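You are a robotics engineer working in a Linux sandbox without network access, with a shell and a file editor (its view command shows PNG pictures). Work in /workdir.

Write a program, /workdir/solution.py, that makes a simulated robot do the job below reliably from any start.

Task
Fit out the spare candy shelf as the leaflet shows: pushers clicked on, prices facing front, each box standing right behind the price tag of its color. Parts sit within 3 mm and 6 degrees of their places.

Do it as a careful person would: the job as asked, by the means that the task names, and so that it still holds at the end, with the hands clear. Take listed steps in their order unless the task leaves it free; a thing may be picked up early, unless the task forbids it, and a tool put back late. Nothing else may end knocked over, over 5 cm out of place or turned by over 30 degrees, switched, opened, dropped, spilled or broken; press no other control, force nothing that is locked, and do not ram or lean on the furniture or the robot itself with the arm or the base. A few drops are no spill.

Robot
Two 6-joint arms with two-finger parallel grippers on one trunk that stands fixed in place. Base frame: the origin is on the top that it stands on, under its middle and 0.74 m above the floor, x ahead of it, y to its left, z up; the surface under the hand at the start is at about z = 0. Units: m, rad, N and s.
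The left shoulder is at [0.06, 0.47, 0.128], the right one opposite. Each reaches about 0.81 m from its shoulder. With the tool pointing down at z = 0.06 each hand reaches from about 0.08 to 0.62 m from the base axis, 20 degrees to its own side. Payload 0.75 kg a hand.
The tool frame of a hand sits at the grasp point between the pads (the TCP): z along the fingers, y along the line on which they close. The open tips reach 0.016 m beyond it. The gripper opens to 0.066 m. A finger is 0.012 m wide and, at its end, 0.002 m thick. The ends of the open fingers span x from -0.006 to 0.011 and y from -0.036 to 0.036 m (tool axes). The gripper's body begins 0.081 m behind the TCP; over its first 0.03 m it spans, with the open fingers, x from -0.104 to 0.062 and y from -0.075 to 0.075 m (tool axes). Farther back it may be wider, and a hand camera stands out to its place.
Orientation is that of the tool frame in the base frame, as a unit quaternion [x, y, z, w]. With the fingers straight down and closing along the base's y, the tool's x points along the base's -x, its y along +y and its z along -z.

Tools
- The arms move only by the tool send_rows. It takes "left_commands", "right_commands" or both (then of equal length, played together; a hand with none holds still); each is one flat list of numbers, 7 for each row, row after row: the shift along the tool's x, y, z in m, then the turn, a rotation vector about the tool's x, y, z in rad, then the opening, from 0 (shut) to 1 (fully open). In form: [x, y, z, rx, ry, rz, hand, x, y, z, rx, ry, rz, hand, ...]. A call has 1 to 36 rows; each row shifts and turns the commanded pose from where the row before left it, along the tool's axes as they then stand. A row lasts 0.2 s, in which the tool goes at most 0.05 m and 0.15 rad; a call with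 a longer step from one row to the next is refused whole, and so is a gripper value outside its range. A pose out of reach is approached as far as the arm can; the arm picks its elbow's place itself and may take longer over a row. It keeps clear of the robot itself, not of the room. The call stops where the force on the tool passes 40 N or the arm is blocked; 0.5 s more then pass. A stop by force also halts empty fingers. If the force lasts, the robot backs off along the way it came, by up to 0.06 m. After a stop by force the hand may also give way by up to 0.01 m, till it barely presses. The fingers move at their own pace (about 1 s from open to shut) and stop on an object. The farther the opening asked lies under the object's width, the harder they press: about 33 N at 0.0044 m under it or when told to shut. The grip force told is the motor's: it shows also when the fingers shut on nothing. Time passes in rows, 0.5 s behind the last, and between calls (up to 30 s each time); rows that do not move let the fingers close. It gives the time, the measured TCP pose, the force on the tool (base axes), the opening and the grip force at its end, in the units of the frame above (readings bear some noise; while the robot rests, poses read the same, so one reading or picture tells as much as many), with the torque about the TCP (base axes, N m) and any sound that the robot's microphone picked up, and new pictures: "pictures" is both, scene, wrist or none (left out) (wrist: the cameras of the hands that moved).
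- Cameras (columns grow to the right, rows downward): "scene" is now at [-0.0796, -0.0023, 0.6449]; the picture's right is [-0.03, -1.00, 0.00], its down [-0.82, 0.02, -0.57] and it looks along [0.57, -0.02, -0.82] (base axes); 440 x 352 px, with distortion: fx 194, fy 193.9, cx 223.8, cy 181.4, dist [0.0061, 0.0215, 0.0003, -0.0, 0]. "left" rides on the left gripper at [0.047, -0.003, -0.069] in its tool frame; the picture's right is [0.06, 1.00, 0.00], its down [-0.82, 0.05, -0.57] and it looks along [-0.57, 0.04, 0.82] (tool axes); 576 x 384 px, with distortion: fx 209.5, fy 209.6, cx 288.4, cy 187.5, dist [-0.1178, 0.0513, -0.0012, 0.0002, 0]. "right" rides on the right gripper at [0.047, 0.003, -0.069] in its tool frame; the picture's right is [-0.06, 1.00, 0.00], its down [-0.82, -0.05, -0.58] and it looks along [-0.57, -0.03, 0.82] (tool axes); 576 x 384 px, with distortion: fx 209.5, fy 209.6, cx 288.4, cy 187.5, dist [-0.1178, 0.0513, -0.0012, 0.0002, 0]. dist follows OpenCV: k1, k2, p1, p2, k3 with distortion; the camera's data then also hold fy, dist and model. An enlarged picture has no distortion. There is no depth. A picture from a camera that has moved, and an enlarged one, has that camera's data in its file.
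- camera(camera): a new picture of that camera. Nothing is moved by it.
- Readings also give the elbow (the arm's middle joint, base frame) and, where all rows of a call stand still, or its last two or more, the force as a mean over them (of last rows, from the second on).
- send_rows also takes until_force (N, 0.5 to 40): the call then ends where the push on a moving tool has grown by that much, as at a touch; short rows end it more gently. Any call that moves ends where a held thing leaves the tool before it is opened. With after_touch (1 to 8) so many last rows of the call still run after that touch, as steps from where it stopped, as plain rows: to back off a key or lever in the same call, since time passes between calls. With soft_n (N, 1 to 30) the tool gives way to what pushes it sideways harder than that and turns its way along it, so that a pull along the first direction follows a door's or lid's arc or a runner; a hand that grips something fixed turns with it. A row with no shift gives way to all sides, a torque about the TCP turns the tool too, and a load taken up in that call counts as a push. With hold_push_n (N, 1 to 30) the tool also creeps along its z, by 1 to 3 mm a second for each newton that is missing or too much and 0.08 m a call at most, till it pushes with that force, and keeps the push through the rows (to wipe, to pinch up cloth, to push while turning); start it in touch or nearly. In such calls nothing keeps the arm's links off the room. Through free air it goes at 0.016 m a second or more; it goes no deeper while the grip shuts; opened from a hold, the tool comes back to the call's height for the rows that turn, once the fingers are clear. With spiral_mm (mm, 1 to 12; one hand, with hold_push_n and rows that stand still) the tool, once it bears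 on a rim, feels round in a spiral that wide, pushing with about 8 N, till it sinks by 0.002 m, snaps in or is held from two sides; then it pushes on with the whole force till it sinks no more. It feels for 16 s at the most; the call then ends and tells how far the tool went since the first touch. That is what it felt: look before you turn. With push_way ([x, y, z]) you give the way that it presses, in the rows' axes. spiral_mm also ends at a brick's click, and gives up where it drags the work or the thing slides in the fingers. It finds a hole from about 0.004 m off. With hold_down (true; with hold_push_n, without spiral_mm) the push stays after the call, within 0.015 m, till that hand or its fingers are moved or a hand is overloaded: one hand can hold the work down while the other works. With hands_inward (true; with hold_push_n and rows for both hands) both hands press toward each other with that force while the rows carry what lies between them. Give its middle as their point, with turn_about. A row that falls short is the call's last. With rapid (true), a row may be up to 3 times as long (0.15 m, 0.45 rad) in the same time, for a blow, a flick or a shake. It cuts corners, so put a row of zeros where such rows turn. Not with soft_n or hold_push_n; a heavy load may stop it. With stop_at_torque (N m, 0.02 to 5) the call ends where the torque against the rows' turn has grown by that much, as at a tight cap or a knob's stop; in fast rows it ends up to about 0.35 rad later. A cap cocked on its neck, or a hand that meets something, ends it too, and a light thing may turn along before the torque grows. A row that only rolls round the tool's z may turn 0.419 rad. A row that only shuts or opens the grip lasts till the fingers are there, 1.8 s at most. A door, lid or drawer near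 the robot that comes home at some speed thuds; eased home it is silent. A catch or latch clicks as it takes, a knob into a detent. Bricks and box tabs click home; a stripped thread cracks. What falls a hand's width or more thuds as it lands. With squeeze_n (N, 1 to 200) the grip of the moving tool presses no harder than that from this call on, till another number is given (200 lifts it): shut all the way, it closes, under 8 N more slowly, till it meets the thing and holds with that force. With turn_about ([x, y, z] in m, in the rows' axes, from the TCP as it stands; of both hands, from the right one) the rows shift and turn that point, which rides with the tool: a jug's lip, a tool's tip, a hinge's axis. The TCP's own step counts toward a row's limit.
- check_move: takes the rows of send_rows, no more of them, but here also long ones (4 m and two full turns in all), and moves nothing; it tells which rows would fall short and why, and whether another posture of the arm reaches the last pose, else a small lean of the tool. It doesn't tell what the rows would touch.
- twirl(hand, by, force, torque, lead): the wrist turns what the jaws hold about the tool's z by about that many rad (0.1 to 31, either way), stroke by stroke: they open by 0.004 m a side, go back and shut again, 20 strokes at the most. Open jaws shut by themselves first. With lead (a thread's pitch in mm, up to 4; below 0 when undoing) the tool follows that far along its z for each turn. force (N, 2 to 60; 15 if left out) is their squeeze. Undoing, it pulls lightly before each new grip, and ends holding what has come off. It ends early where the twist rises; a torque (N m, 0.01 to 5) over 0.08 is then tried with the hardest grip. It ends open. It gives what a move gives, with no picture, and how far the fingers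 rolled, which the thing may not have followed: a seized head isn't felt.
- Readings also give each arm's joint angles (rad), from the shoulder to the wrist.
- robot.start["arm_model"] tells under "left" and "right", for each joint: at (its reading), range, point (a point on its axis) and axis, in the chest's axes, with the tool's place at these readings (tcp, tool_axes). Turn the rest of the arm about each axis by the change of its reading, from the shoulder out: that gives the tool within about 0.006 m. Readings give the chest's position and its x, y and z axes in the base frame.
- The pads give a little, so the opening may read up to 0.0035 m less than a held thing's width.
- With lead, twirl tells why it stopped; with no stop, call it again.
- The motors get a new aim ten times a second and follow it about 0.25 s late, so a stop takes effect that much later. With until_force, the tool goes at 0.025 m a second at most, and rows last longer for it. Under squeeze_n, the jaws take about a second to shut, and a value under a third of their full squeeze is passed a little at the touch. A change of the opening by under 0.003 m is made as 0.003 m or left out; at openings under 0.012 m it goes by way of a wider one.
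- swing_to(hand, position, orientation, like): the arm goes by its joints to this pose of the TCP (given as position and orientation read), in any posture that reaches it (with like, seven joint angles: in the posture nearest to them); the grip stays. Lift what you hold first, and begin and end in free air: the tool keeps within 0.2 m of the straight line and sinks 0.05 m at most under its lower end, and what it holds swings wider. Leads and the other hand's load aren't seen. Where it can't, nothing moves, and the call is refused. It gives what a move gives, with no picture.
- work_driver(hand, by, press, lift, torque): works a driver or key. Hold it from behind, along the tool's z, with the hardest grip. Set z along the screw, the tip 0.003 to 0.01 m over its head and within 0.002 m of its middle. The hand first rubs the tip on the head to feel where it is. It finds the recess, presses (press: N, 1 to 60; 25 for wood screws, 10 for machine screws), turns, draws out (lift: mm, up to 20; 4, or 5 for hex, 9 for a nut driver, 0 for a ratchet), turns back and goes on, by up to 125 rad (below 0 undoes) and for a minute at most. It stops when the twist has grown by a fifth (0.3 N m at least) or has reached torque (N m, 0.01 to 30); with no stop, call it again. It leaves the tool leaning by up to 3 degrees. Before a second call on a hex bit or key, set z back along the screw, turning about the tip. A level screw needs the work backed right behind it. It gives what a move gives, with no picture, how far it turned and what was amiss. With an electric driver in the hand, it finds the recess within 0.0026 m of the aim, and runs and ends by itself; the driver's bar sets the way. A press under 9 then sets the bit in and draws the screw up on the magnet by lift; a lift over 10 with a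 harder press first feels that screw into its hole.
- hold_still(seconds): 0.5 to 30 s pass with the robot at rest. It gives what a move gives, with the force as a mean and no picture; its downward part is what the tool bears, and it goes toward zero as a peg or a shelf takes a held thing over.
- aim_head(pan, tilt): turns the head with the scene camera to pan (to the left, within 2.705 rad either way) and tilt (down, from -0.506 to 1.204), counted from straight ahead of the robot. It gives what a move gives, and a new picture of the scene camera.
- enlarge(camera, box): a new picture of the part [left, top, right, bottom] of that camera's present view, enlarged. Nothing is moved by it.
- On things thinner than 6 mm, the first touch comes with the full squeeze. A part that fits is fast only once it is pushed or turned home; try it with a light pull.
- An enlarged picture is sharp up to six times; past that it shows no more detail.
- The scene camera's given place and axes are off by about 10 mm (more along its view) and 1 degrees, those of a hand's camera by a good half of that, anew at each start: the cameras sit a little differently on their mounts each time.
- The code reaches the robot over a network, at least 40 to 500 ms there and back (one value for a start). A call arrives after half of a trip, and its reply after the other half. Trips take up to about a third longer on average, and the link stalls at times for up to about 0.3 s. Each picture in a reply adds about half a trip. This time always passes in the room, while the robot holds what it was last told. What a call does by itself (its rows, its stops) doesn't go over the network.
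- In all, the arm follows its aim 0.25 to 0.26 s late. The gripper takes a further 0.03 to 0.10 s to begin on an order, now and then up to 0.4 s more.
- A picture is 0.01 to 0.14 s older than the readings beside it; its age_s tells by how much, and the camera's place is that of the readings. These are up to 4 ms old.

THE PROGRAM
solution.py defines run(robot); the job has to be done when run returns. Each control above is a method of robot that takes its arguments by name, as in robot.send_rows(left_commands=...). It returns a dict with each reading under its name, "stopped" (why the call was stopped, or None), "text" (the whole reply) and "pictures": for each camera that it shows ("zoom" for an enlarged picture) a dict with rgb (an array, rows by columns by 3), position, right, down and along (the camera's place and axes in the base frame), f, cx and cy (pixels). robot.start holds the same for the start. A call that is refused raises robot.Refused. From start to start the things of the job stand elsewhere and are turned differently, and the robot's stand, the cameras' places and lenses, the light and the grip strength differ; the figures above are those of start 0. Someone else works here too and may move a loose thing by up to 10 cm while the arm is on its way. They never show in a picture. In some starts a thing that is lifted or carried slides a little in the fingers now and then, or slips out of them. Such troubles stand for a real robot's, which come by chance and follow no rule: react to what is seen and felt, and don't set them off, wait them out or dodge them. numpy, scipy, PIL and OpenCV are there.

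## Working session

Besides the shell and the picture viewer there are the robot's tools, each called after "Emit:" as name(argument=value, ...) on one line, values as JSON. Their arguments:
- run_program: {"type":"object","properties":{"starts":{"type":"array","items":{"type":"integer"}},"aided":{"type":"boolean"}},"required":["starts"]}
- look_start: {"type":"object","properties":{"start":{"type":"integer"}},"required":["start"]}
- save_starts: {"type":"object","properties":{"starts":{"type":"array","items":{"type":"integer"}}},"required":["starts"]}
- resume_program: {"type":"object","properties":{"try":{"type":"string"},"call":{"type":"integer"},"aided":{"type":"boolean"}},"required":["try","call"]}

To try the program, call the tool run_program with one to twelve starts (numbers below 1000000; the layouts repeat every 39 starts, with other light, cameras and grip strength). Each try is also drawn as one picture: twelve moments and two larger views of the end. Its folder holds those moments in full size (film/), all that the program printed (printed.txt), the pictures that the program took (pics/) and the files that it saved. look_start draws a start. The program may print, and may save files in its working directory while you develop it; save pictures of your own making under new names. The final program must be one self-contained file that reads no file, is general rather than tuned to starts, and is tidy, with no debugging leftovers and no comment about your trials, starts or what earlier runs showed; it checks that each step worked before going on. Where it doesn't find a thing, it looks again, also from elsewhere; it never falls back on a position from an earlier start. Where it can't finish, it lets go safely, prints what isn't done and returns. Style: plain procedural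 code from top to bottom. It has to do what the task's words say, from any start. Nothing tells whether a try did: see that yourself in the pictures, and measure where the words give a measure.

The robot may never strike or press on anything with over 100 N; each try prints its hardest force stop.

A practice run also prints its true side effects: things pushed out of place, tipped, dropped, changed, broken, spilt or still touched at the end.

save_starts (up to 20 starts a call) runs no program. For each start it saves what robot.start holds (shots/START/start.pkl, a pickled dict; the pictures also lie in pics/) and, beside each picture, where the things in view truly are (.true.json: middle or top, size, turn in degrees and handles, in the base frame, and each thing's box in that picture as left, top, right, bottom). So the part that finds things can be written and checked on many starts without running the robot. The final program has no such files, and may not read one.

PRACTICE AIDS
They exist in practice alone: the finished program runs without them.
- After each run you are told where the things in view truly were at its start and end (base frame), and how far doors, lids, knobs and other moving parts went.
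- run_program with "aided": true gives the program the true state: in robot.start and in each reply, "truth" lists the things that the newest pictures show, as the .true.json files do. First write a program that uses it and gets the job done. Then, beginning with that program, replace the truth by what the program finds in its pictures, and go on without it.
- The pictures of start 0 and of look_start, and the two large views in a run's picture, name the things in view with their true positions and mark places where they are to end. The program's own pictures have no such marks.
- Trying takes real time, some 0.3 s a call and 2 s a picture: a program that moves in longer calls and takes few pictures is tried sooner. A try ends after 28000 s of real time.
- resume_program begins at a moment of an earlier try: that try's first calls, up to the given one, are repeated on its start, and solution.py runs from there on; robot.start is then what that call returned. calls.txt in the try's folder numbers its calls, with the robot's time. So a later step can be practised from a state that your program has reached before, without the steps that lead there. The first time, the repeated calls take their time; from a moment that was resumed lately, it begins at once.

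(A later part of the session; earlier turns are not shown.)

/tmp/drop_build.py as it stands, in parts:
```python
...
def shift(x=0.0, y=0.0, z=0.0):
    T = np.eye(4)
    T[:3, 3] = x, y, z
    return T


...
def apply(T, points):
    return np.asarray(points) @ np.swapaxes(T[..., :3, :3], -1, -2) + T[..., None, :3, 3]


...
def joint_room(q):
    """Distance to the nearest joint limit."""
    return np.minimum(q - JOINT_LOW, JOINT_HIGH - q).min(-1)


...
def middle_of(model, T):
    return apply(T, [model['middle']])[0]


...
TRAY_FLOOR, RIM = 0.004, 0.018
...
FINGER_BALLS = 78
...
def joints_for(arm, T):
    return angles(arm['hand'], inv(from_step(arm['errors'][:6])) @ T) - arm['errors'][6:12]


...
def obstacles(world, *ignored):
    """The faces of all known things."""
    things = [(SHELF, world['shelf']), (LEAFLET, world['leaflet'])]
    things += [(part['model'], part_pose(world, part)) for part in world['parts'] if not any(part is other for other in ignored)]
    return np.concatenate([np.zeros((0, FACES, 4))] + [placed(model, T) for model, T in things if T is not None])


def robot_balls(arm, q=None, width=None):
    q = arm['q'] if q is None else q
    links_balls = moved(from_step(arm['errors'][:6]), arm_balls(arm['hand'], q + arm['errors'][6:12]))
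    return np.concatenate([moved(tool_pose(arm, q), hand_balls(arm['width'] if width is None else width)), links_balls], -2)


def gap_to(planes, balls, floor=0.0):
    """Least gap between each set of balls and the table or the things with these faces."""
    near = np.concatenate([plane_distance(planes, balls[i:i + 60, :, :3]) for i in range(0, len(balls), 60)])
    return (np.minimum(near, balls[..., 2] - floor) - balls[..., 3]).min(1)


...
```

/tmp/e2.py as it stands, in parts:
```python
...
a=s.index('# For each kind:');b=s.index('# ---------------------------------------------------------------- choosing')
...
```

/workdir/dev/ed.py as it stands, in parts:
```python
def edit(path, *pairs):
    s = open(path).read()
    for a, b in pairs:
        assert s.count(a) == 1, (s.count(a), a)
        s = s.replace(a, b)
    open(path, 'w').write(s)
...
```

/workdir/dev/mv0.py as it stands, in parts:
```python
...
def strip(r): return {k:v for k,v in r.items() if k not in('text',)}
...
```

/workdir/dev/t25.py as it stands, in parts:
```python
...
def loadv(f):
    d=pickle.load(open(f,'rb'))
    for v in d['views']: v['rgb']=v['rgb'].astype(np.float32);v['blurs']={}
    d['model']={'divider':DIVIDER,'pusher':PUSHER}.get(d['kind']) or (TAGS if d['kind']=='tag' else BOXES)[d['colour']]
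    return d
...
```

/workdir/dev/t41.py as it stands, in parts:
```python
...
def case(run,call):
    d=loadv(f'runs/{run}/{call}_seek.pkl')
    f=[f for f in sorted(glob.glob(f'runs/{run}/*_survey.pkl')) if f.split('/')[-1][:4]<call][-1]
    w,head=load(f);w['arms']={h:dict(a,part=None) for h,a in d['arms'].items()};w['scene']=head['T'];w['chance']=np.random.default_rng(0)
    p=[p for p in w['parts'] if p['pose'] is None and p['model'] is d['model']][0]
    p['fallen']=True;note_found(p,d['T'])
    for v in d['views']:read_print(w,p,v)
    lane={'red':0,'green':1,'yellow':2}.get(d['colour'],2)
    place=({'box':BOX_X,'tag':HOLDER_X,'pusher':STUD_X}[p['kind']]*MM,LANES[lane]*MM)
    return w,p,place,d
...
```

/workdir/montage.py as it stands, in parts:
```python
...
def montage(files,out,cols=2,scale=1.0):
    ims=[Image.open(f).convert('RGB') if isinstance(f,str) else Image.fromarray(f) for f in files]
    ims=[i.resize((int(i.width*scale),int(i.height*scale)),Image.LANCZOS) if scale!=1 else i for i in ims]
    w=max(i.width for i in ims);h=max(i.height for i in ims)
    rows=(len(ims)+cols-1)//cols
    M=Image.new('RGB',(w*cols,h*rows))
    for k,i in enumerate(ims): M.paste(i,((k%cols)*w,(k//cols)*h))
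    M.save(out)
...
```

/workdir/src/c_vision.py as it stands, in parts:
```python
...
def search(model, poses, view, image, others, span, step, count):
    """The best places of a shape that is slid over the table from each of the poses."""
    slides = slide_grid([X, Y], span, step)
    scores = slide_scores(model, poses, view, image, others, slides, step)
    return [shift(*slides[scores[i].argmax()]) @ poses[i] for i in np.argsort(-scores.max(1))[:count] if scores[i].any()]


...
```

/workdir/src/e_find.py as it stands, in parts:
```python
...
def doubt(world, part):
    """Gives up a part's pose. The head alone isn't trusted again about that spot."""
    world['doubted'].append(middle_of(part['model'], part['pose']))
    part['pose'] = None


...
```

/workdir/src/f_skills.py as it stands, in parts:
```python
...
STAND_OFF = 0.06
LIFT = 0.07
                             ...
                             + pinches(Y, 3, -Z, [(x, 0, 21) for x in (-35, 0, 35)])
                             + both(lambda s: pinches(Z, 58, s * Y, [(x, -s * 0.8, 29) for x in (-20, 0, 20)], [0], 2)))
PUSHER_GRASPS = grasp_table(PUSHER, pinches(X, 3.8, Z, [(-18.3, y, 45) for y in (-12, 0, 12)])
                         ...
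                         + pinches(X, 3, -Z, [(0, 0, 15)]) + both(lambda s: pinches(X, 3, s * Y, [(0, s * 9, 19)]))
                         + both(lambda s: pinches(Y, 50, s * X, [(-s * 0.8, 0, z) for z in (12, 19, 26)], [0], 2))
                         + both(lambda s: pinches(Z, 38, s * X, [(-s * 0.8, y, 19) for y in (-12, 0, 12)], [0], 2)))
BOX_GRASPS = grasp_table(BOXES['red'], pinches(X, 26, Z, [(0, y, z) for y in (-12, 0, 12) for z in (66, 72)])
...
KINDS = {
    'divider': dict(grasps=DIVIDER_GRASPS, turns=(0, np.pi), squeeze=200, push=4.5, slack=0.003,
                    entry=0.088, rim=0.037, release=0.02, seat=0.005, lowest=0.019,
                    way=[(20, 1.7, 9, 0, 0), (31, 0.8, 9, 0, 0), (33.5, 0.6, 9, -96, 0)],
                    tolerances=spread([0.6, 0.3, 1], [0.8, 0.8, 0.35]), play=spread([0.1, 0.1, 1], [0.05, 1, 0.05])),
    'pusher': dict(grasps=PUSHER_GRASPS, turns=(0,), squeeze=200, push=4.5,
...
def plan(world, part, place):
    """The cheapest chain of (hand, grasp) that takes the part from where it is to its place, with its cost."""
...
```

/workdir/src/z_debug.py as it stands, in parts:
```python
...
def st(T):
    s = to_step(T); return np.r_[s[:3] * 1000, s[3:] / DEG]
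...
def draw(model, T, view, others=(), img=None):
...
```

Emit:
run_program(starts=[19,29,30,33,36,38])

```text
start 19: the program ran to its end; ended at 2023 s after 953 calls; force stops 0; side effects: none; picture: runs/020_start19/film.png
truly, at the start (base frame, m): lane divider middle [0.31, 0.317, 0.033], turned -100.0 degrees; lane divider middle [0.301, 0.263, 0.033], turned -100.0 degrees; red price tag middle [0.409, -0.295, 0.023], turned -90.0 degrees; raisin box middle [0.328, -0.422, 0.05], turned -36.0 degrees; green price tag middle [0.233, -0.294, 0.023], turned -90.0 degrees; mint box middle [0.408, -0.4, 0.05], turned -90.0 degrees; yellow price tag middle [0.321, -0.294, 0.023], turned -90.0 degrees; fruit chew box middle [0.232, -0.399, 0.05], turned -90.0 degrees; lane pusher middle [0.199, 0.199, 0.036], turned -100.0 degrees; lane pusher middle [0.292, 0.169, 0.022], turned 180.0 degrees; lane pusher middle [0.372, 0.17, 0.036], turned -100.0 degrees; spare candy shelf middle [0.32, -0.033, 0.03], turned -91.0 degrees; divider tray middle [0.297, 0.238, 0.009], turned -100.0 degrees; candy shelf leaflet middle [0.559, 0.263, 0.133], turned -91.0 degrees; candy tray middle [0.321, -0.349, 0.007], turned -90.0 degrees
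truly, at the end (base frame, m): lane divider middle [0.312, -0.073, 0.034], turned 89.0 degrees; lane divider middle [0.288, 0.238, 0.014], turned 80.0 degrees; red price tag middle [0.207, 0.049, 0.027], turned -91.0 degrees; raisin box middle [0.228, 0.05, 0.051], turned -92.0 degrees; green price tag middle [0.205, -0.031, 0.027], turned -91.0 degrees; mint box middle [0.228, -0.032, 0.051], turned -91.0 degrees; yellow price tag middle [0.205, -0.112, 0.027], turned -91.0 degrees; fruit chew box middle [0.228, -0.113, 0.051], turned -91.0 degrees; lane pusher middle [0.199, 0.199, 0.036], turned -99.0 degrees; lane pusher middle [0.292, 0.169, 0.022], turned 180.0 degrees; lane pusher middle [0.372, 0.167, 0.036], turned -98.0 degrees; candy tray middle [0.321, -0.349, 0.007], turned -90.0 degrees; divider tray middle [0.297, 0.239, 0.009], turned -100.0 degrees
GIVEUP divider
Not done: divider

start 29: the program ran to its end; ended at 1838 s after 986 calls; force stops 0; side effects: none; picture: runs/020_start29/film.png
truly, at the start (base frame, m): lane divider middle [0.287, 0.301, 0.033], turned -89.0 degrees; lane divider middle [0.289, 0.246, 0.033], turned -89.0 degrees; red price tag middle [0.446, -0.35, 0.023], turned -97.0 degrees; raisin box middle [0.327, -0.429, 0.05], turned -176.0 degrees; green price tag middle [0.271, -0.328, 0.023], turned -97.0 degrees; mint box middle [0.433, -0.454, 0.05], turned -97.0 degrees; yellow price tag middle [0.358, -0.339, 0.023], turned -97.0 degrees; fruit chew box middle [0.258, -0.432, 0.05], turned -97.0 degrees; lane pusher middle [0.201, 0.164, 0.036], turned -89.0 degrees; lane pusher middle [0.262, 0.169, 0.022], turned 179.0 degrees; lane pusher middle [0.377, 0.168, 0.036], turned -89.0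 degrees; spare candy shelf middle [0.315, -0.065, 0.03], turned -89.0 degrees; divider tray middle [0.289, 0.221, 0.009], turned -89.0 degrees; candy shelf leaflet middle [0.545, 0.238, 0.133], turned -89.0 degrees; candy tray middle [0.352, -0.394, 0.007], turned -97.0 degrees
truly, at the end (base frame, m): lane divider middle [0.308, -0.104, 0.034], turned -90.0 degrees; lane divider middle [0.308, -0.023, 0.034], turned -90.0 degrees; red price tag middle [0.202, 0.016, 0.027], turned -90.0 degrees; raisin box middle [0.223, 0.017, 0.051], turned 90.0 degrees; green price tag middle [0.2, -0.064, 0.027], turned -90.0 degrees; mint box middle [0.223, -0.064, 0.051], turned 90.0 degrees; yellow price tag middle [0.202, -0.145, 0.027], turned -89.0 degrees; fruit chew box middle [0.223, -0.146, 0.051], turned -91.0 degrees; lane pusher middle [0.2, 0.136, 0.036], turned -101.0 degrees; lane pusher middle [0.268, 0.152, 0.022], turned -176.0 degrees; lane pusher middle [0.38, 0.148, 0.036], turned -66.0 degrees; candy tray middle [0.351, -0.394, 0.007], turned -97.0 degrees; divider tray middle [0.292, 0.22, 0.009], turned -89.0 degrees
The shelf is fitted out.

start 30: the program ran to its end; ended at 1481 s after 816 calls; force stops 0; side effects: none; picture: runs/020_start30/film.png
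truly, at the start (base frame, m): lane divider middle [0.323, 0.389, 0.033], turned -87.0 degrees; lane divider middle [0.327, 0.334, 0.033], turned -87.0 degrees; red price tag middle [0.526, -0.233, 0.023], turned -99.0 degrees; raisin box middle [0.413, -0.346, 0.05], turned -99.0 degrees; green price tag middle [0.352, -0.205, 0.023], turned -99.0 degrees; mint box middle [0.509, -0.337, 0.05], turned -99.0 degrees; yellow price tag middle [0.439, -0.219, 0.023], turned -99.0 degrees; fruit chew box middle [0.336, -0.309, 0.05], turned -99.0 degrees; lane pusher middle [0.241, 0.25, 0.022], turned 112.0 degrees; lane pusher middle [0.334, 0.273, 0.022], turned 111.0 degrees; lane pusher middle [0.417, 0.259, 0.036], turned -87.0 degrees; spare candy shelf middle [0.37, 0.018, 0.03], turned -85.0 degrees; divider tray middle [0.328, 0.309, 0.009], turned -87.0 degrees; candy tray middle [0.431, -0.273, 0.007], turned -99.0 degrees; candy shelf leaflet middle [0.576, 0.339, 0.133], turned -85.0 degrees
truly, at the end (base frame, m): lane divider middle [0.36, 0.058, 0.034], turned 95.0 degrees; lane divider middle [0.368, -0.023, 0.034], turned 95.0 degrees; red price tag middle [0.25, 0.088, 0.027], turned -84.0 degrees; raisin box middle [0.27, 0.09, 0.051], turned 95.0 degrees; green price tag middle [0.256, 0.008, 0.027], turned -85.0 degrees; mint box middle [0.279, 0.01, 0.051], turned -85.0 degrees; yellow price tag middle [0.265, -0.073, 0.027], turned -85.0 degrees; fruit chew box middle [0.286, -0.07, 0.051], turned -85.0 degrees; lane pusher middle [0.241, 0.25, 0.022], turned 112.0 degrees; lane pusher middle [0.334, 0.273, 0.022], turned 111.0 degrees; lane pusher middle [0.417, 0.259, 0.036], turned -87.0 degrees; divider tray middle [0.328, 0.309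, 0.009], turned -87.0 degrees; candy tray middle [0.43, -0.273, 0.007], turned -99.0 degrees; candy shelf leaflet middle [0.576, 0.339, 0.133], turned -85.0 degrees
The shelf is fitted out.

start 33: the program ran to its end; ended at 2084 s after 1032 calls; force stops 2, the hardest at 44 N; side effects: none; picture: runs/020_start33/film.png
truly, at the start (base frame, m): lane divider middle [0.344, 0.338, 0.033], turned -101.0 degrees; lane divider middle [0.334, 0.284, 0.033], turned -101.0 degrees; red price tag middle [0.354, -0.238, 0.023], turned -101.0 degrees; raisin box middle [0.247, -0.323, 0.05], turned -101.0 degrees; green price tag middle [0.181, -0.203, 0.023], turned -101.0 degrees; mint box middle [0.35, -0.338, 0.05], turned 23.0 degrees; yellow price tag middle [0.267, -0.22, 0.023], turned -101.0 degrees; fruit chew box middle [0.161, -0.306, 0.05], turned -101.0 degrees; lane pusher middle [0.23, 0.222, 0.036], turned -101.0 degrees; lane pusher middle [0.317, 0.206, 0.036], turned -101.0 degrees; lane pusher middle [0.407, 0.173, 0.022], turned 167.0 degrees; spare candy shelf middle [0.288, -0.006, 0.03], turned -103.0 degrees; divider tray middle [0.329, 0.259, 0.009], turned -101.0 degrees; candy tray middle [0.257, -0.274, 0.007], turned -101.0 degrees; candy shelf leaflet middle [0.582, 0.236, 0.133], turned -103.0 degrees
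truly, at the end (base frame, m): lane divider middle [0.273, -0.044, 0.034], turned 77.0 degrees; lane divider middle [0.29, 0.035, 0.034], turned 77.0 degrees; red price tag middle [0.368, -0.245, 0.011], turned -102.0 degrees; raisin box middle [0.215, 0.093, 0.051], turned 78.0 degrees; green price tag middle [0.178, 0.019, 0.027], turned -103.0 degrees; mint box middle [0.198, 0.014, 0.051], turned 77.0 degrees; yellow price tag middle [0.16, -0.059, 0.027], turned -103.0 degrees; fruit chew box middle [0.182, -0.065, 0.051], turned -103.0 degrees; lane pusher middle [0.228, 0.201, 0.036], turned -100.0 degrees; lane pusher middle [0.315, 0.185, 0.036], turned -99.0 degrees; lane pusher middle [0.406, 0.155, 0.022], turned 169.0 degrees; candy tray middle [0.253, -0.272, 0.007], turned -102.0 degrees; divider tray middle [0.326, 0.238, 0.009], turned -99.0 degrees
GIVEUP red price tag
Not done: red price tag

start 36: the program ran to its end; ended at 1374 s after 852 calls; force stops 0; side effects: none; picture: runs/020_start36/film.png
truly, at the start (base frame, m): lane divider middle [0.289, 0.304, 0.033], turned -81.0 degrees; lane divider middle [0.297, 0.25, 0.033], turned -81.0 degrees; red price tag middle [0.468, -0.227, 0.023], turned -83.0 degrees; raisin box middle [0.393, -0.342, 0.05], turned -83.0 degrees; green price tag middle [0.293, -0.249, 0.023], turned -83.0 degrees; mint box middle [0.491, -0.341, 0.05], turned 14.0 degrees; yellow price tag middle [0.38, -0.238, 0.023], turned -83.0 degrees; fruit chew box middle [0.328, -0.366, 0.05], turned 49.0 degrees; lane pusher middle [0.221, 0.157, 0.036], turned -81.0 degrees; lane pusher middle [0.308, 0.171, 0.036], turned -81.0 degrees; lane pusher middle [0.393, 0.165, 0.022], turned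 -91.0 degrees; divider tray middle [0.301, 0.225, 0.009], turned -81.0 degrees; spare candy shelf middle [0.358, -0.026, 0.03], turned -81.0 degrees; candy shelf leaflet middle [0.543, 0.307, 0.133], turned -81.0 degrees; candy tray middle [0.387, -0.293, 0.007], turned -83.0 degrees
truly, at the end (base frame, m): lane divider middle [0.358, -0.066, 0.034], turned -81.0 degrees; lane divider middle [0.345, 0.013, 0.034], turned 99.0 degrees; red price tag middle [0.233, 0.038, 0.027], turned -81.0 degrees; raisin box middle [0.255, 0.039, 0.051], turned -81.0 degrees; green price tag middle [0.246, -0.043, 0.027], turned -81.0 degrees; mint box middle [0.268, -0.04, 0.051], turned 98.0 degrees; yellow price tag middle [0.258, -0.123, 0.027], turned -81.0 degrees; fruit chew box middle [0.278, -0.12, 0.051], turned -81.0 degrees; lane pusher middle [0.221, 0.156, 0.036], turned -81.0 degrees; lane pusher middle [0.308, 0.17, 0.036], turned -81.0 degrees; lane pusher middle [0.393, 0.165, 0.022], turned -91.0 degrees; divider tray middle [0.301, 0.225, 0.009], turned -81.0 degrees; candy tray middle [0.387, -0.292, 0.007], turned -83.0 degrees; candy shelf leaflet middle [0.543, 0.307, 0.133], turned -81.0 degrees
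The shelf is fitted out.

start 38: the program ran to its end; ended at 1087 s after 698 calls; force stops 0; side effects: none; picture: runs/020_start38/film.png
truly, at the start (base frame, m): lane divider middle [0.337, 0.337, 0.033], turned -95.0 degrees; lane divider middle [0.333, 0.282, 0.033], turned -95.0 degrees; red price tag middle [0.418, -0.253, 0.023], turned -89.0 degrees; raisin box middle [0.34, -0.376, 0.05], turned -43.0 degrees; green price tag middle [0.242, -0.257, 0.023], turned -89.0 degrees; mint box middle [0.421, -0.358, 0.05], turned -89.0 degrees; yellow price tag middle [0.33, -0.255, 0.023], turned -89.0 degrees; fruit chew box middle [0.252, -0.368, 0.05], turned 86.0 degrees; lane pusher middle [0.236, 0.21, 0.036], turned -95.0 degrees; lane pusher middle [0.324, 0.203, 0.036], turned -95.0 degrees; lane pusher middle [0.412, 0.196, 0.036], turned -95.0 degrees; spare candy shelf middle [0.328, -0.024, 0.03], turned -94.0 degrees; divider tray middle [0.331, 0.257, 0.009], turned -95.0 degrees; candy tray middle [0.331, -0.31, 0.007], turned -89.0 degrees; candy shelf leaflet middle [0.581, 0.26, 0.133], turned -94.0 degrees
truly, at the end (base frame, m): lane divider middle [0.319, -0.064, 0.034], turned 86.0 degrees; lane divider middle [0.324, 0.017, 0.034], turned 86.0 degrees; red price tag middle [0.22, 0.064, 0.027], turned -94.0 degrees; raisin box middle [0.24, 0.063, 0.051], turned -93.0 degrees; green price tag middle [0.215, -0.017, 0.027], turned -93.0 degrees; mint box middle [0.235, -0.018, 0.051], turned -94.0 degrees; yellow price tag middle [0.209, -0.097, 0.027], turned -93.0 degrees; fruit chew box middle [0.231, -0.099, 0.051], turned 86.0 degrees; lane pusher middle [0.236, 0.21, 0.036], turned -95.0 degrees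; lane pusher middle [0.324, 0.203, 0.036], turned -95.0 degrees; lane pusher middle [0.412, 0.195, 0.036], turned -95.0 degrees; candy tray middle [0.331, -0.31, 0.007], turned -88.0 degrees; divider tray middle [0.33, 0.257, 0.009], turned -95.0 degrees
The shelf is fitted out.
```

```bash
cd /workdir; cat > dev/dr.py <<'E'
import sys,re,glob,collections
for d in sorted(glob.glob('runs/%s*'%sys.argv[1])):
    print('==',d);O=collections.defaultdict(list);cur=None
    for n,l in enumerate(open(d+'/log.txt')):
        m=re.search(r'divider|pusher|\w+ price tag|(red|green|yellow) box',l);name=m[0] if m else cur
        if l.startswith('DROP'):O[name].append('DROP%d'%(n+1))
        elif l.startswith('PLAN'):
            cur=name;O[name].append('| '+l.split()[len(name.split())+1]+':'+''.join(a[0]+b for a,b in re.findall(r"'(\w+)', (\d+)",l)))
        elif '_seek' in l:O[name].append('s%d=%s'%(int(l.split()[0][:4]),(re.findall(r' (\d\.\d)\d ',l) or ['-'])[0]))
        elif l.startswith('TROUBLE'):O[name].append('<%d %s>'%(n+1,l[8:].split('[')[0].replace(name or '','').replace('the ','').strip()[:22])) if 'slipped' not in l or not O[name][-1].startswith('DROP') else 0
        elif 'ASTRAY' in l:O[name].append(l.strip()[:6])
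    for k,o in O.items():
        if len(o)>1:print(' ',k,' '.join(o)[:int(sys.argv[2])])
E
python3 dev/dr.py 020 480
```

```text
== runs/020_start19
  divider | 1.7:l34 DROP28 s85=1.2 s89=1.1 | 2.4:l38 | inf: <80 no way was found to ta> s164=0.5 s167=0.2 s170=0.2 s173=0.2 s176=0.2 <93 is not to be seen> s190=0.5 s193=0.2 s197=0.2 s201=0.2 s204=0.2 s208=0.2 s211=0.5 s214=0.2 s217=0.2 <113 is not to be seen> s230=0.2 s234=0.2 s238=0.2 s241=0.3 s245=0.2 s248=0.2 s251=0.2 <131 is not to be seen> s265=0.3 s268=0.2 s271=0.3 s275=0.2 s278=0.3 s281=0.3 s284=0.2 <149 is not to be seen> s297=0.2 s300=0.2 s303=0.2 s306=0.4 s309=0.2 s312=0.8 s
  red box | 2.6:r42 DROP302 s540=1.1 s543=1.1 s567=1.2 s570=1.2 | 9.6:r273l44
  green box | 2.2:r44 DROP318 s573=0.9 s576=0.9 | 9.7:r270l44
  yellow box | 2.3:r45 DROP339 s601=0.8 s605=0.7 | 2.3:r45 | 1.1:r0 ASTRAY | 2.2:r45
== runs/020_start29
  divider | 1.9:l34 DROP29 s89=0.9 s93=0.8 | 10.7:l113r51 <44 fingers missed> s124=0.5 s127=0.2 s130=1.0 s133=0.9 | 9.9:l117r18 | 4.4:l16 <117 left arm stopped:  sli> s257=1.1 s260=1.0 | 4.3:l16
  pusher s97=0.9 s100=0.8 s136=1.0 s139=0.8 s142=1.0 s145=0.8 s229=1.0 s232=1.0
  red price tag | 1.9:r165 DROP170 s352=1.2 s355=1.2 | 11.2:r372l280
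  green price tag | 1.9:r165 DROP184 s386=1.2 s389=1.2 | 9.2:r363l162 | 6.2:r0l162
  red box | 2.4:r45 DROP336 s646=1.1 s650=1.1 s706=1.0 s709=0.8 | 10.3:r293l45
  green box | 2.2:r44 DROP353 s677=0.9 s680=0.8 s818=0.8 s821=0.7 | 2.2:r44
  yellow box | 2.3:r45 DROP370 s713=1.2 s717=1.1 s824=1.0 s828=0.7 s892=0.8 s895=0.8 | 10.4:r263l103
== runs/020_start30
  green box s68=0.9 s71=0.8 | 2.5:r47 DROP307 s521=0.8 s524=0.7 s554=0.8 s557=0.9 s640=0.8 s644=0.9 | 9.8:r270l44 <412 is not where it was> s670=0.7 s673=0.7 | 10.0:r260l44
  divider | 1.7:l34 | 2.5:l36
  yellow price tag | 1.6:r135 DROP218 s365=0.8 s368=0.8 | 9.1:r361l162 | 6.3:r0l162
  red box | 2.8:r49 DROP288 s479=0.3 s482=0.9 s485=0.9 s515=0.8 s518=0.8 s548=1.0 s551=0.8 | 9.6:r270l45
  yellow box | 2.3:r45 DROP328 s560=0.9 s563=0.8 s647=0.8 s651=0.8 | 9.8:r296
== runs/020_start33
  divider | 1.7:l34 DROP30 s92=0.7 s96=0.7 | inf: <38 no way was found to ta> s108=- s111=0.3 s114=- s117=- s120=- s123=- | 9.4:l118r51 <57 fingers missed> s149=0.7 s152=0.3 s155=0.8 s158=0.7 | 10.3:l117r18 | 1.7:l34
  red price tag | 2.4:r137 DROP155 s326=1.2 s329=1.1 | inf: <232 no way was found to ta> s445=0.3 s448=1.2 s451=1.2 | inf: <257 no way was found to ta> s488=0.2 s491=0.3 s494=1.2 s497=1.1 s523=1.1 s526=1.1 | inf: <301 no way was found to ta> s544=0.2 s547=1.2 s550=1.1 s578=1.1 s582=1.1 | inf: <361 no way was found to ta> s600=0.2 s603=1.2 s606=1.2 s695=0.3 s698=1.2 s701=1.2 | inf: <495 no way was found to ta> s714=0.2 s717=0.3 s720=1.2 s723=1.1 | inf: <520 no way was found to ta> <521 GIVEUP
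  yellow price tag | 1.8:r133 DROP220 s430=1.1 s433=1.1 | 16.5:r377l344r287 <246 something is in way of> s472=1.1 s475=1.0 | 16.7:r375l327r45 <276 right arm stopped: sto> s529=1.0 s532=1.0 | 17.9:r375l327r45 <335 right arm stopped: sto> s585=1.0 s588=1.0 | 17.8:r372l327r45
  red box | 2.9:r47 DROP539 s756=1.1 s759=1.1 s811=1.1 s814=1.0 | 3.1:r47
  green box | 2.3:r45 DROP572 s784=1.1 s787=1.0 s899=1.1 s902=0.9 | 2.3:r45 | 1.3:r0
  yellow box | 2.3:r45 DROP602 s817=1.0 s820=1.0 s906=1.1 s909=1.1 | 2.3:r44
== runs/020_start36
  divider | 1.8:l34 | 4.3:l16
  yellow price tag | 1.7:r134 DROP207 s352=1.2 s355=0.9 | 16.4:r375l327r45 <222 something is in way of> s376=1.2 s380=1.2 | 16.2:r372l327r45
  red box | 3.1:r78 DROP298 s508=1.1 s511=1.1 s562=1.0 s565=1.0 | 2.7:r47
  green box | 2.3:r45 DROP315 s535=1.0 s538=0.9 s654=1.0 s657=0.9 | 2.3:r44
  yellow box | 2.3:r45 DROP331 s568=1.1 s572=1.1 s660=1.2 s663=1.1 | 10.3:r297 ASTRAY | 2.3:r45
== runs/020_start38
  divider | 1.7:l34 | 2.4:l36
  red box | 2.6:r42 DROP244 s414=1.3 s418=1.1 s443=1.1 s446=1.1 | 2.6:r47
  green box | 2.3:r44 DROP261 s449=0.8 s452=0.8 | 9.7:r270l44
  yellow box | 2.5:r45 DROP283 s479=1.0 s482=1.0 s548=1.0 s551=0.9 | 2.2:r45
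```

```bash
cd /workdir && sed -n 108,118p runs/020_start29/log.txt | cut -c1-170; echo; sed -n '270,277p;329,335p' runs/020_start33/log.txt | cut -c1-200; grep -B12 ASTRAY runs/020_start19/log.txt runs/020_start36/log.txt -h | grep -E "_grip|_done|ASTR" | cut -c1-150; cat > /tmp/x.py <<'E'
import sys;sys.path.insert(0,'dev')
from t41 import *
ims=[]
for c in [('020_start33','0329'),('020_start33','0475'),('020_start36','0355')]:
    w,p,place,d=case(*c);g=KINDS[p['kind']]['grasps']
    print(c,p['name'],st(p['pose']@shift(*p['model']['middle'])),p['pose'][2,:3],apply(p['pose'],p['model']['corners'])[:,2]*1000)
    ims+=[draw(p['model'],p['pose'],v,obstacles(w,p),None,1) for v in d['views']]
ims+=['runs/020_start19/0164_seek.jpg','runs/020_start19/0190_seek.jpg']
montage(ims,'m1.png',4,0.7)
E
python3 /tmp/x.py; ls runs/020_start29 | grep -E "^02[3-5]"| tr '\n' ' '
```

```text
  MISSING pusher
SEEK pusher [267.1 148.3  20. ]
   0229_seek pusher 1.03 [267.1 113.2  24.2 -65.6 -71.4 -65.5] 1.03 [267.1 113.2  24.2 -65.6 -71.4 -65.5] 533.3
   0232_seek pusher 1.02 [267.1 113.3  24.2 -65.6 -71.6 -65.6] 1.02 [267.1 113.3  24.2 -65.6 -71.6 -65.6] 550.8
PLAN divider 4.4 [('left', 16)] 550.8
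   0235_take divider like 0.65 moved [ 1.7  0.8 -0.9  0.4  0.2 -0.2] 574.7
   0239_take divider like 0.69 moved [ 1.7  0.  -0.3  0.2 -0.3 -0.1] 579.9
   closed 0.0021 [-1.1 -0.7  0.6 -0.4  0.8  0.4]
  !! call 244 588.7 stopped in row 7 (left hand): the held thing left the tool; the commanded pose is now the measured one {'stopped in row 7 (left hand)': 'the held thin
TROUBLE the left arm stopped: the divider slipped out [588.7, 244] 
    shelf 0.80 [-0. -0. -0.]

PLAN yellow price tag 16.7 [('right', 375), ('left', 327), ('right', 45)] 979.2
   0500_take yellow price tag like 0.91 moved [ 0.3  0.1 -0.3  0.1  0.1 -0.2] 988.1
   0502_take yellow price tag like 0.92 moved [-0.3 -0.   0.   0.1  0.   0.2] 991.0
  !! call 508 1001.7 stopped in row 3 (right hand): the force on the tool passed its limit at 43 N (the readings are from after the stop); the commanded pose is now the measured one {'stops so far': '
  !! call 509 1002.9 None {'stops so far': '1, the hardest at 43 N'}
  !! call 510 1005.6 None {'stops so far': '1, the hardest at 43 N'}
TROUBLE the right arm stopped: stopped in row 3 (right hand): the force on the tool passed its limit at 43 N (the readings are from after the stop); the commanded pose is now the measured one [1005.6,
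  !! call 511 1008.2 None {'stops so far': '1, the hardest at 43 N'}
  !! call 560 1116.1 None {'stops so far': '1, the hardest at 43 N'}
  !! call 561 1117.7 None {'stops so far': '1, the hardest at 43 N'}
  !! call 562 1119.4 None {'stops so far': '1, the hardest at 43 N'}
  !! call 563 1120.7 stopped in row 3 (right hand): the force on the tool passed its limit at 44 N (the readings are from after the stop); the commanded pose is now the measured one {'stops so far': '
  !! call 564 1121.9 None {'stops so far': '2, the hardest at 44 N'}
  !! call 565 1124.5 None {'stops so far': '2, the hardest at 44 N'}
TROUBLE the right arm stopped: stopped in row 3 (right hand): the force on the tool passed its limit at 44 N (the readings are from after the stop); the commanded pose is now the measured one [1124.5,
   0869_grip yellow box like 0.52 moved [-0.  -0.1  0.2 -1.   0.3 -0.3] 1874.3
   0876_done yellow box like 0.48 off [-0.3  0.7  2.5  0.   0.4 -0.3] 1885.0
   ASTRAY yellow box
   0769_grip yellow box like 0.47 moved [ 0.6  0.  -0.7 -0.4 -1.5 -0.3] 1265.3
   0776_done yellow box like 0.67 off [-0.8  2.   1.3  0.1  0.4  0.6] 1272.8
   ASTRAY yellow box
('020_start33', '0329') red price tag [ 350.11 -247.37   11.52   -6.8   -69.65  -10.1 ] [0.94 0.   0.34] [ 3.49 16.56  3.66 16.73  6.3  19.38  6.47 19.55]
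('020_start33', '0475') yellow price tag [ 273.45 -237.38    5.66    9.56   89.47   -9.75] [-1. -0.  0.] [7.15 7.26 7.06 7.17 4.15 4.26 4.06 4.17]
('020_start36', '0355') yellow price tag [ 414.22 -236.18    6.72   -4.27   93.54    4.87] [-1.    0.01 -0.06] [9.16 6.78 9.65 7.27 6.17 3.78 6.66 4.27]
0232_seek.jpg 0232_seek.pkl 0235_take.jpg 0239_take.jpg 0254_survey.jpg 0254_survey.pkl 0257_seek.jpg 0257_seek.pkl 
```

View /workdir/m1.png

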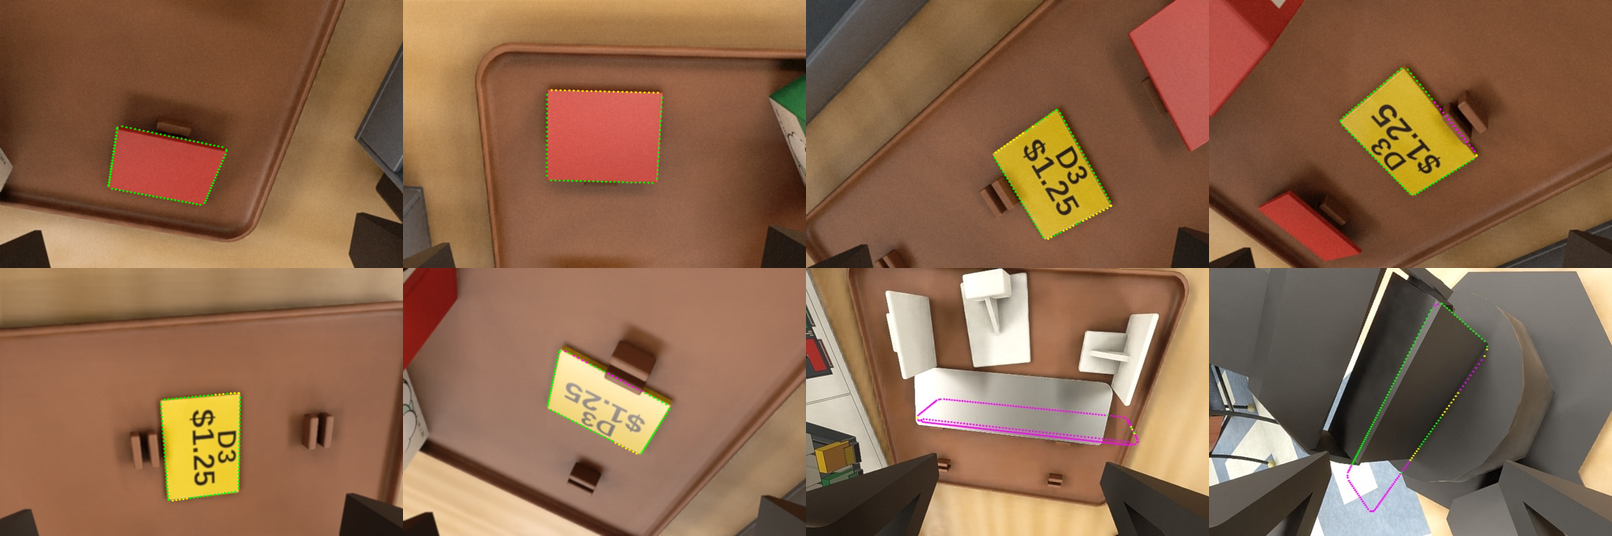

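```bash
cd /workdir && sed -n '28,42p;74,86p' runs/020_start19/log.txt | grep -v -E "view|lower" | cut -c1-190; python3 - <<'E'
import cv2,numpy as np,glob
d='runs/020_start19/'
fs=sorted(glob.glob(d+'*_survey.jpg'))[:4]
ims=[cv2.imread(f)[150:534,150:726] for f in fs]
cv2.imwrite('m1.png',np.vstack([np.hstack(ims[:2]),np.hstack(ims[2:]),cv2.imread(d+'0089_seek.jpg')]));print(fs)
E
```

```text
DROP divider B [285.3 281.8  46.7   4.4   0.9  -9.4] [180.2, 70]
TROUBLE the left arm stopped: the divider slipped out [183.4, 72] 
    shelf 0.83 [ 0. -0. -0.]
  MISSING divider
SEEK divider [291.  253.9  20. ]
   0085_seek divider 1.20 [285.7 273.1  21.4 105.4  -8.2  -6.4] 1.17 [285.7 273.   21.5 105.7  -8.2  -6.3] 203.9
   0089_seek divider 1.18 [285.7 273.   21.5 105.3  -8.2  -6.5] 1.18 [285.7 273.   21.5 105.3  -8.2  -6.5] 219.6
PLAN divider 2.4 [('left', 38)] 219.6
   0092_take divider like 0.77 moved [ 0.4  0.4  1.5  0.6  0.1 -0.1] 236.2
   0094_take divider like 0.74 moved [-0.6 -0.   1.3  0.2  0.1 -0. ] 239.6
   closed 0.0022 [ 0.4 -0.6  0.3  0.  -0.  -0.3]
    shelf 0.74 [0. 0. 0.]
   0142_done divider like 0.76 off [-0.   0.  -0.3 -0.  -0.   0. ] 326.5
    shelf 0.83 [-0. -0.  0.]
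   0147_stock divider like 0.87 off [-0.  -0.  -0.7  0.  -0.1 -0. ] 346.0
PLAN divider inf [] 346.0
TROUBLE no way was found to take the divider to its place [346.0, 153] 
    shelf 0.82 [ 0. -0. -0.]
   0155_stock divider like 0.87 off [-0.  -0.  -0.7  0.  -0.1 -0. ] 346.0
  MISSING divider
SEEK divider [281.3 245.7  13.8]
   0164_seek divider 0.50 [261.8 253.    1.8   0.7   4.5 171.1] 0.33 [263.2 247.2   6.6   9.1  14.6 172.9] 367.2
   0167_seek divider 0.26 [263.8 250.2   7.1   7.7   9.3 172.8] 0.20 [261.8 256.9   3.1  -0.1  -2.4 171. ] 377.9
['runs/020_start19/0061_survey.jpg', 'runs/020_start19/0082_survey.jpg', 'runs/020_start19/0153_survey.jpg', 'runs/020_start19/0161_survey.jpg']
```

View /workdir/m1.png

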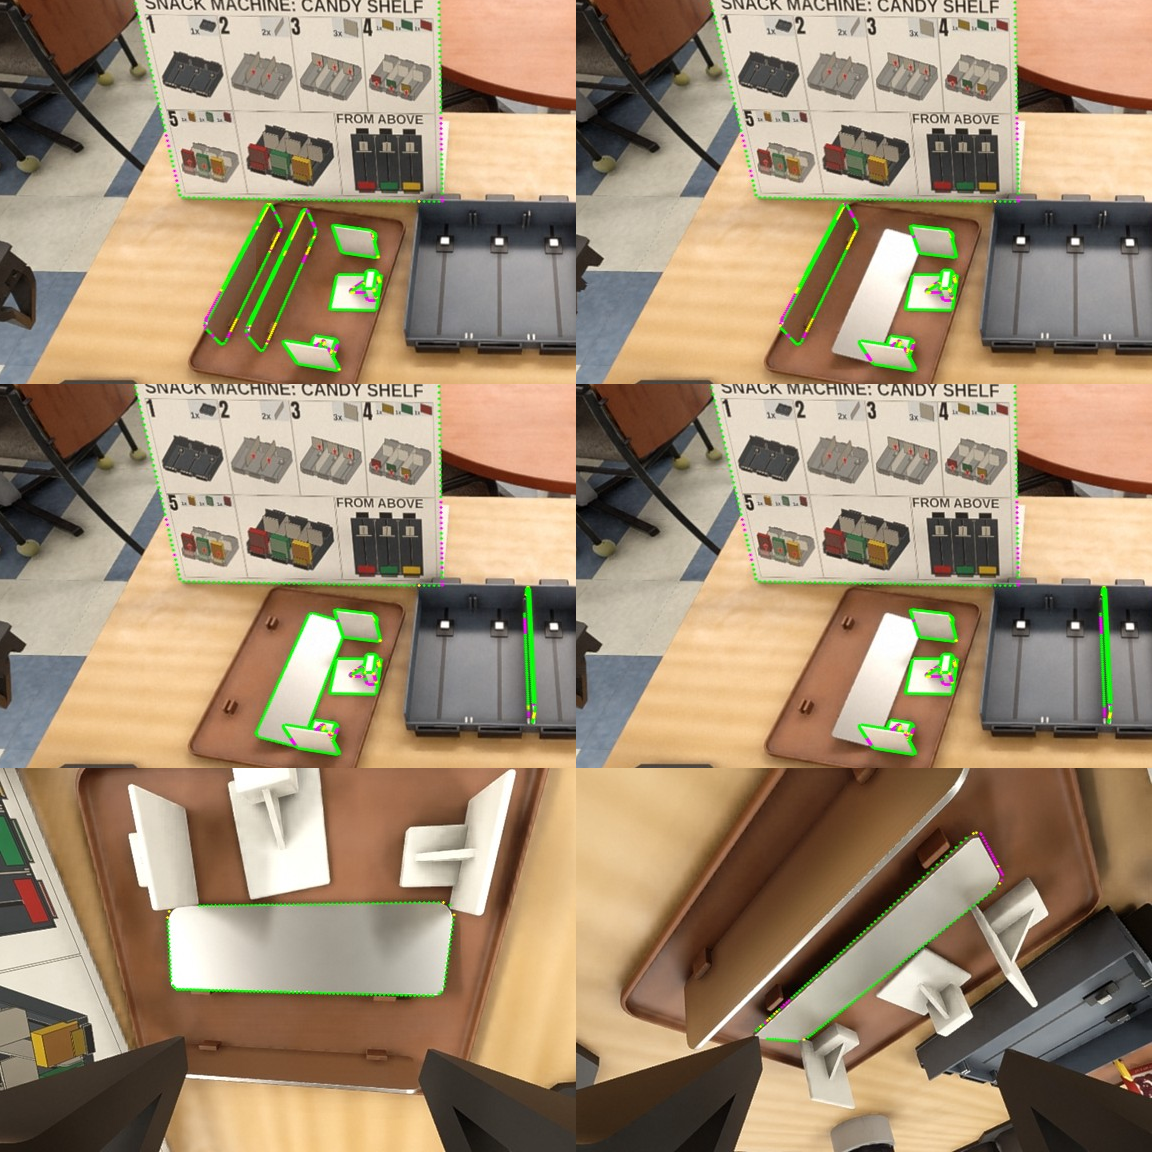

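```bash
cd /workdir && python3 - <<'E'
exec(open('dev/ed.py').read())
edit('src/f_skills.py',
("[(x, -s * 0.8, 29) for x in (-20, 0, 20)], [0], 2)","[(x, -s * 0.8, 29) for x in range(-48, 49, 12)], [0], 2)"),
("[(-s * 0.8, 0, z) for z in (12, 19, 26)], [0], 2)","[(-s * 0.8, 0, z) for z in (8, 19, 30)], (-20, -8, 0, 8, 20), 2)"),
("[(-s * 0.8, y, 19) for y in (-12, 0, 12)], [0], 2)","[(-s * 0.8, y, 19) for y in (-18, 18)], (-8, 0, 8), 2)"))
edit('src/e_find.py',("""    world['doubted'].append(middle_of(part['model'], part['pose']))
    part['pose'] = None
""","""    world['doubted'].append(middle_of(part['model'], part['pose']))
    part.update(pose=None, backdrop=None)
"""))
E
cat > dev/t44.py <<'E'
from t41 import *
def why(world, arm, part, grasps, T, lift):
    tools = T @ grasps['poses']
    q = joints_for(arm, np.array([tools, tools @ shift(z=-STAND_OFF / 2), tools @ shift(z=-STAND_OFF), shift(z=lift) @ tools]))
    planes, ground = obstacles(world, part), apply(T, part['model']['corners'])[:, 2].min();o=[]
    for i in np.flatnonzero(tools[:,2,2]<-0.5):
        balls = np.r_[robot_balls(arm, q[:, i], grasps['openings'][i]), robot_balls(arm, q[:1, i], grasps['widths'][i])]
        o.append('%d w%.0f j%.1f f%.0f p%.0f'%(i,grasps['widths'][i]*1e3,joint_room(q[:,i]).min(),1e3*gap_to(planes, balls[:, :FINGER_BALLS], min(ground, TRAY_FLOOR) - 0.002).min(),
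                  1e3*(gap_to(planes, balls[:, FINGER_BALLS:], RIM).min() - 0.004)))
    return '; '.join(o)
for c in [('020_start33','0329'),('020_start33','0475'),('020_start36','0355'),('020_start19','0089'),('020_start33','0096')]:
    d=loadv(f'runs/{c[0]}/{c[1]}_seek.pkl')
    w,p,place,d=case(*c);g=KINDS[p['kind']]['grasps']
    if p['kind']=='divider':w['parts']=[o for o in w['parts'] if o is p or o['kind']!='divider']
    t0=time.time();print(c,p['name'],plan(w,p,place),time.time()-t0)
    print('   ',why(w,w['arms']['left' if p['kind']=='divider' else 'right'],p,g,p['pose'],LIFT)[:900])
E
sed -i "s/'pusher':STUD_X}\[p\['kind'\]\]\*MM,LANES\[lane\]\*MM)/'pusher':STUD_X,'divider':0}[p['kind']]*MM,(GUIDES[1] if p['kind']=='divider' else LANES[lane])*MM)/" dev/t41.py; python3 dev/t44.py
```

```text
('020_start33', '0329') red price tag (np.float64(9.041776883791867), [('right', np.int64(370)), ('left', 164)]) 8.019537687301636
    354 w50 j0.7 f5 p-8; 355 w50 j0.6 f5 p-8; 356 w50 j0.8 f4 p-9; 357 w50 j0.5 f4 p-8; 358 w50 j0.7 f4 p2; 359 w50 j0.4 f4 p-1; 360 w50 j0.5 f3 p13; 361 w50 j0.4 f3 p10; 362 w50 j0.3 f2 p-7; 363 w50 j0.3 f2 p12; 364 w50 j0.7 f9 p-4; 365 w50 j0.7 f9 p-3; 366 w50 j0.8 f8 p-8; 367 w50 j0.5 f8 p-7; 368 w50 j0.7 f7 p-7; 369 w50 j0.4 f7 p-7; 370 w50 j0.5 f7 p4; 371 w50 j0.4 f7 p1; 372 w50 j0.3 f6 p-3; 373 w50 j0.3 f6 p16; 374 w50 j0.7 f13 p0; 375 w50 j0.7 f13 p2; 376 w50 j0.8 f7 p-4; 377 w50 j0.5 f7 p-3; 378 w50 j0.7 f9 p-6; 379 w50 j0.5 f9 p-8; 380 w50 j0.6 f9 p-4; 381 w50 j0.4 f9 p-7; 382 w50 j0.4 f9 p0; 383 w50 j0.4 f9 p8; 414 w38 j0.8 f-1 p-14; 415 w38 j0.8 f-1 p-6; 416 w38 j0.7 f-0 p-5; 417 w38 j0.7 f-0 p1; 418 w38 j0.6 f-1 p5; 419 w38 j0.6 f-1 p11; 420 w38 j0.8 f-1 p6; 421 w38 j0.7 f-1 p-12; 422 w38 j0.7 f0 p16; 423 w38 j0.7 f0 p1; 424 w38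 j0.5 f-1 p25; 425 w38 j0.5 f-1 p11
('020_start33', '0475') yellow price tag (np.float64(11.53765211575931), [('right', np.int64(411)), ('left', 99)]) 1.344104290008545
    384 w50 j0.5 f1 p-14; 385 w50 j0.5 f1 p-14; 386 w50 j0.5 f2 p-13; 387 w50 j0.5 f2 p-13; 388 w50 j0.6 f3 p-11; 389 w50 j0.6 f3 p-11; 390 w50 j0.7 f2 p-11; 391 w50 j0.7 f2 p-11; 392 w50 j0.8 f1 p8; 393 w50 j0.5 f1 p4; 394 w50 j0.5 f1 p-14; 395 w50 j0.5 f1 p-14; 396 w50 j0.5 f2 p-12; 397 w50 j0.5 f2 p-13; 398 w50 j0.6 f3 p-11; 399 w50 j0.6 f3 p-11; 400 w50 j0.7 f2 p-2; 401 w50 j0.7 f2 p-6; 402 w50 j0.8 f1 p11; 403 w50 j0.5 f1 p12; 404 w50 j0.5 f1 p-14; 405 w50 j0.5 f1 p-14; 406 w50 j0.5 f2 p-12; 407 w50 j0.5 f2 p-13; 408 w50 j0.6 f3 p-5; 409 w50 j0.6 f3 p-9; 410 w50 j0.7 f2 p9; 411 w50 j0.7 f2 p5; 412 w50 j0.8 f1 p8; 413 w50 j0.5 f1 p11; 426 w38 j0.3 f2 p13; 427 w38 j0.7 f2 p-2; 428 w38 j0.4 f3 p1; 429 w38 j0.6 f3 p-8; 430 w38 j0.4 f2 p-13; 431 w38 j0.4 f2 p-8; 432 w38 j0.2 f2 p13; 433 w38 j0.8 f2 p19; 434 w38 j0.3 f3 p1; 435 w38 j0.6 f3 p20; 436 w38 j0.4 f2 p-12; 437 w38 j0.5 f2 p7
('020_start36', '0355') yellow price tag (np.float64(10.720954870536366), [('right', np.int64(408)), ('left', 98)]) 0.43926215171813965
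    384 w50 j0.4 f3 p-12; 385 w50 j0.4 f3 p-12; 386 w50 j0.7 f4 p-11; 387 w50 j0.3 f4 p-11; 388 w50 j0.8 f4 p-10; 389 w50 j0.2 f4 p-10; 390 w50 j0.7 f3 p-3; 391 w50 j0.2 f3 p-7; 392 w50 j0.4 f2 p15; 393 w50 j0.2 f2 p14; 394 w50 j0.5 f2 p-12; 395 w50 j0.4 f2 p-12; 396 w50 j0.7 f3 p-11; 397 w50 j0.3 f3 p-12; 398 w50 j0.7 f3 p-6; 399 w50 j0.2 f3 p-10; 400 w50 j0.6 f3 p8; 401 w50 j0.2 f3 p4; 402 w50 j0.4 f2 p15; 403 w50 j0.2 f2 p16; 404 w50 j0.5 f2 p-12; 405 w50 j0.4 f2 p-12; 406 w50 j0.7 f3 p-10; 407 w50 j0.3 f3 p-12; 408 w50 j0.7 f3 p5; 409 w50 j0.2 f3 p1; 410 w50 j0.6 f2 p17; 411 w50 j0.2 f2 p15; 412 w50 j0.3 f1 p14; 413 w50 j0.2 f1 p15; 426 w38 j0.7 f2 p11; 427 w38 j0.7 f2 p2; 428 w38 j0.8 f2 p-0; 429 w38 j0.8 f2 p1; 430 w38 j0.8 f2 p-12; 431 w38 j0.8 f2 p1; 432 w38 j0.7 f2 p13; 433 w38 j0.7 f2 p21; 434 w38 j0.7 f3 p0; 435 w38 j0.7 f3 p21; 436 w38 j0.8 f2 p-12; 437 w38 j0.8 f2 p9
('020_start19', '0089') divider (np.float64(10.83563278529537), [('left', np.int64(115)), ('right', 49)]) 0.954380989074707
    112 w58 j0.8 f2 p8; 113 w58 j0.8 f2 p5; 114 w58 j0.8 f2 p11; 115 w58 j0.8 f2 p11; 116 w58 j0.7 f1 p19; 117 w58 j0.8 f1 p14; 118 w58 j0.7 f0 p20; 119 w58 j0.8 f0 p18; 120 w58 j0.7 f-0 p12; 121 w58 j0.8 f-0 p19; 122 w58 j0.7 f-1 p12; 123 w58 j0.8 f-1 p17; 124 w58 j0.6 f-3 p11; 125 w58 j0.8 f-3 p14; 126 w58 j0.6 f-3 p6; 127 w58 j0.8 f-3 p3; 128 w58 j0.6 f-1 p4; 129 w58 j0.8 f-1 p1
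('020_start33', '0096') divider (np.float64(9.222310174061477), [('left', np.int64(134)), ('right', 51)]) 0.3716137409210205
    130 w58 j0.7 f14 p29; 131 w58 j0.4 f14 p28; 132 w58 j0.8 f22 p29; 133 w58 j0.4 f22 p32; 134 w58 j0.8 f16 p35; 135 w58 j0.3 f16 p32; 136 w58 j0.8 f7 p34; 137 w58 j0.3 f7 p41; 138 w58 j0.8 f-1 p40; 139 w58 j0.3 f-1 p42; 140 w58 j0.8 f-2 p31; 141 w58 j0.3 f-2 p40; 142 w58 j0.8 f3 p38; 143 w58 j0.3 f3 p33; 144 w58 j0.8 f12 p46; 145 w58 j0.2 f12 p34; 146 w58 j0.8 f19 p55; 147 w58 j0.2 f19 p32
```

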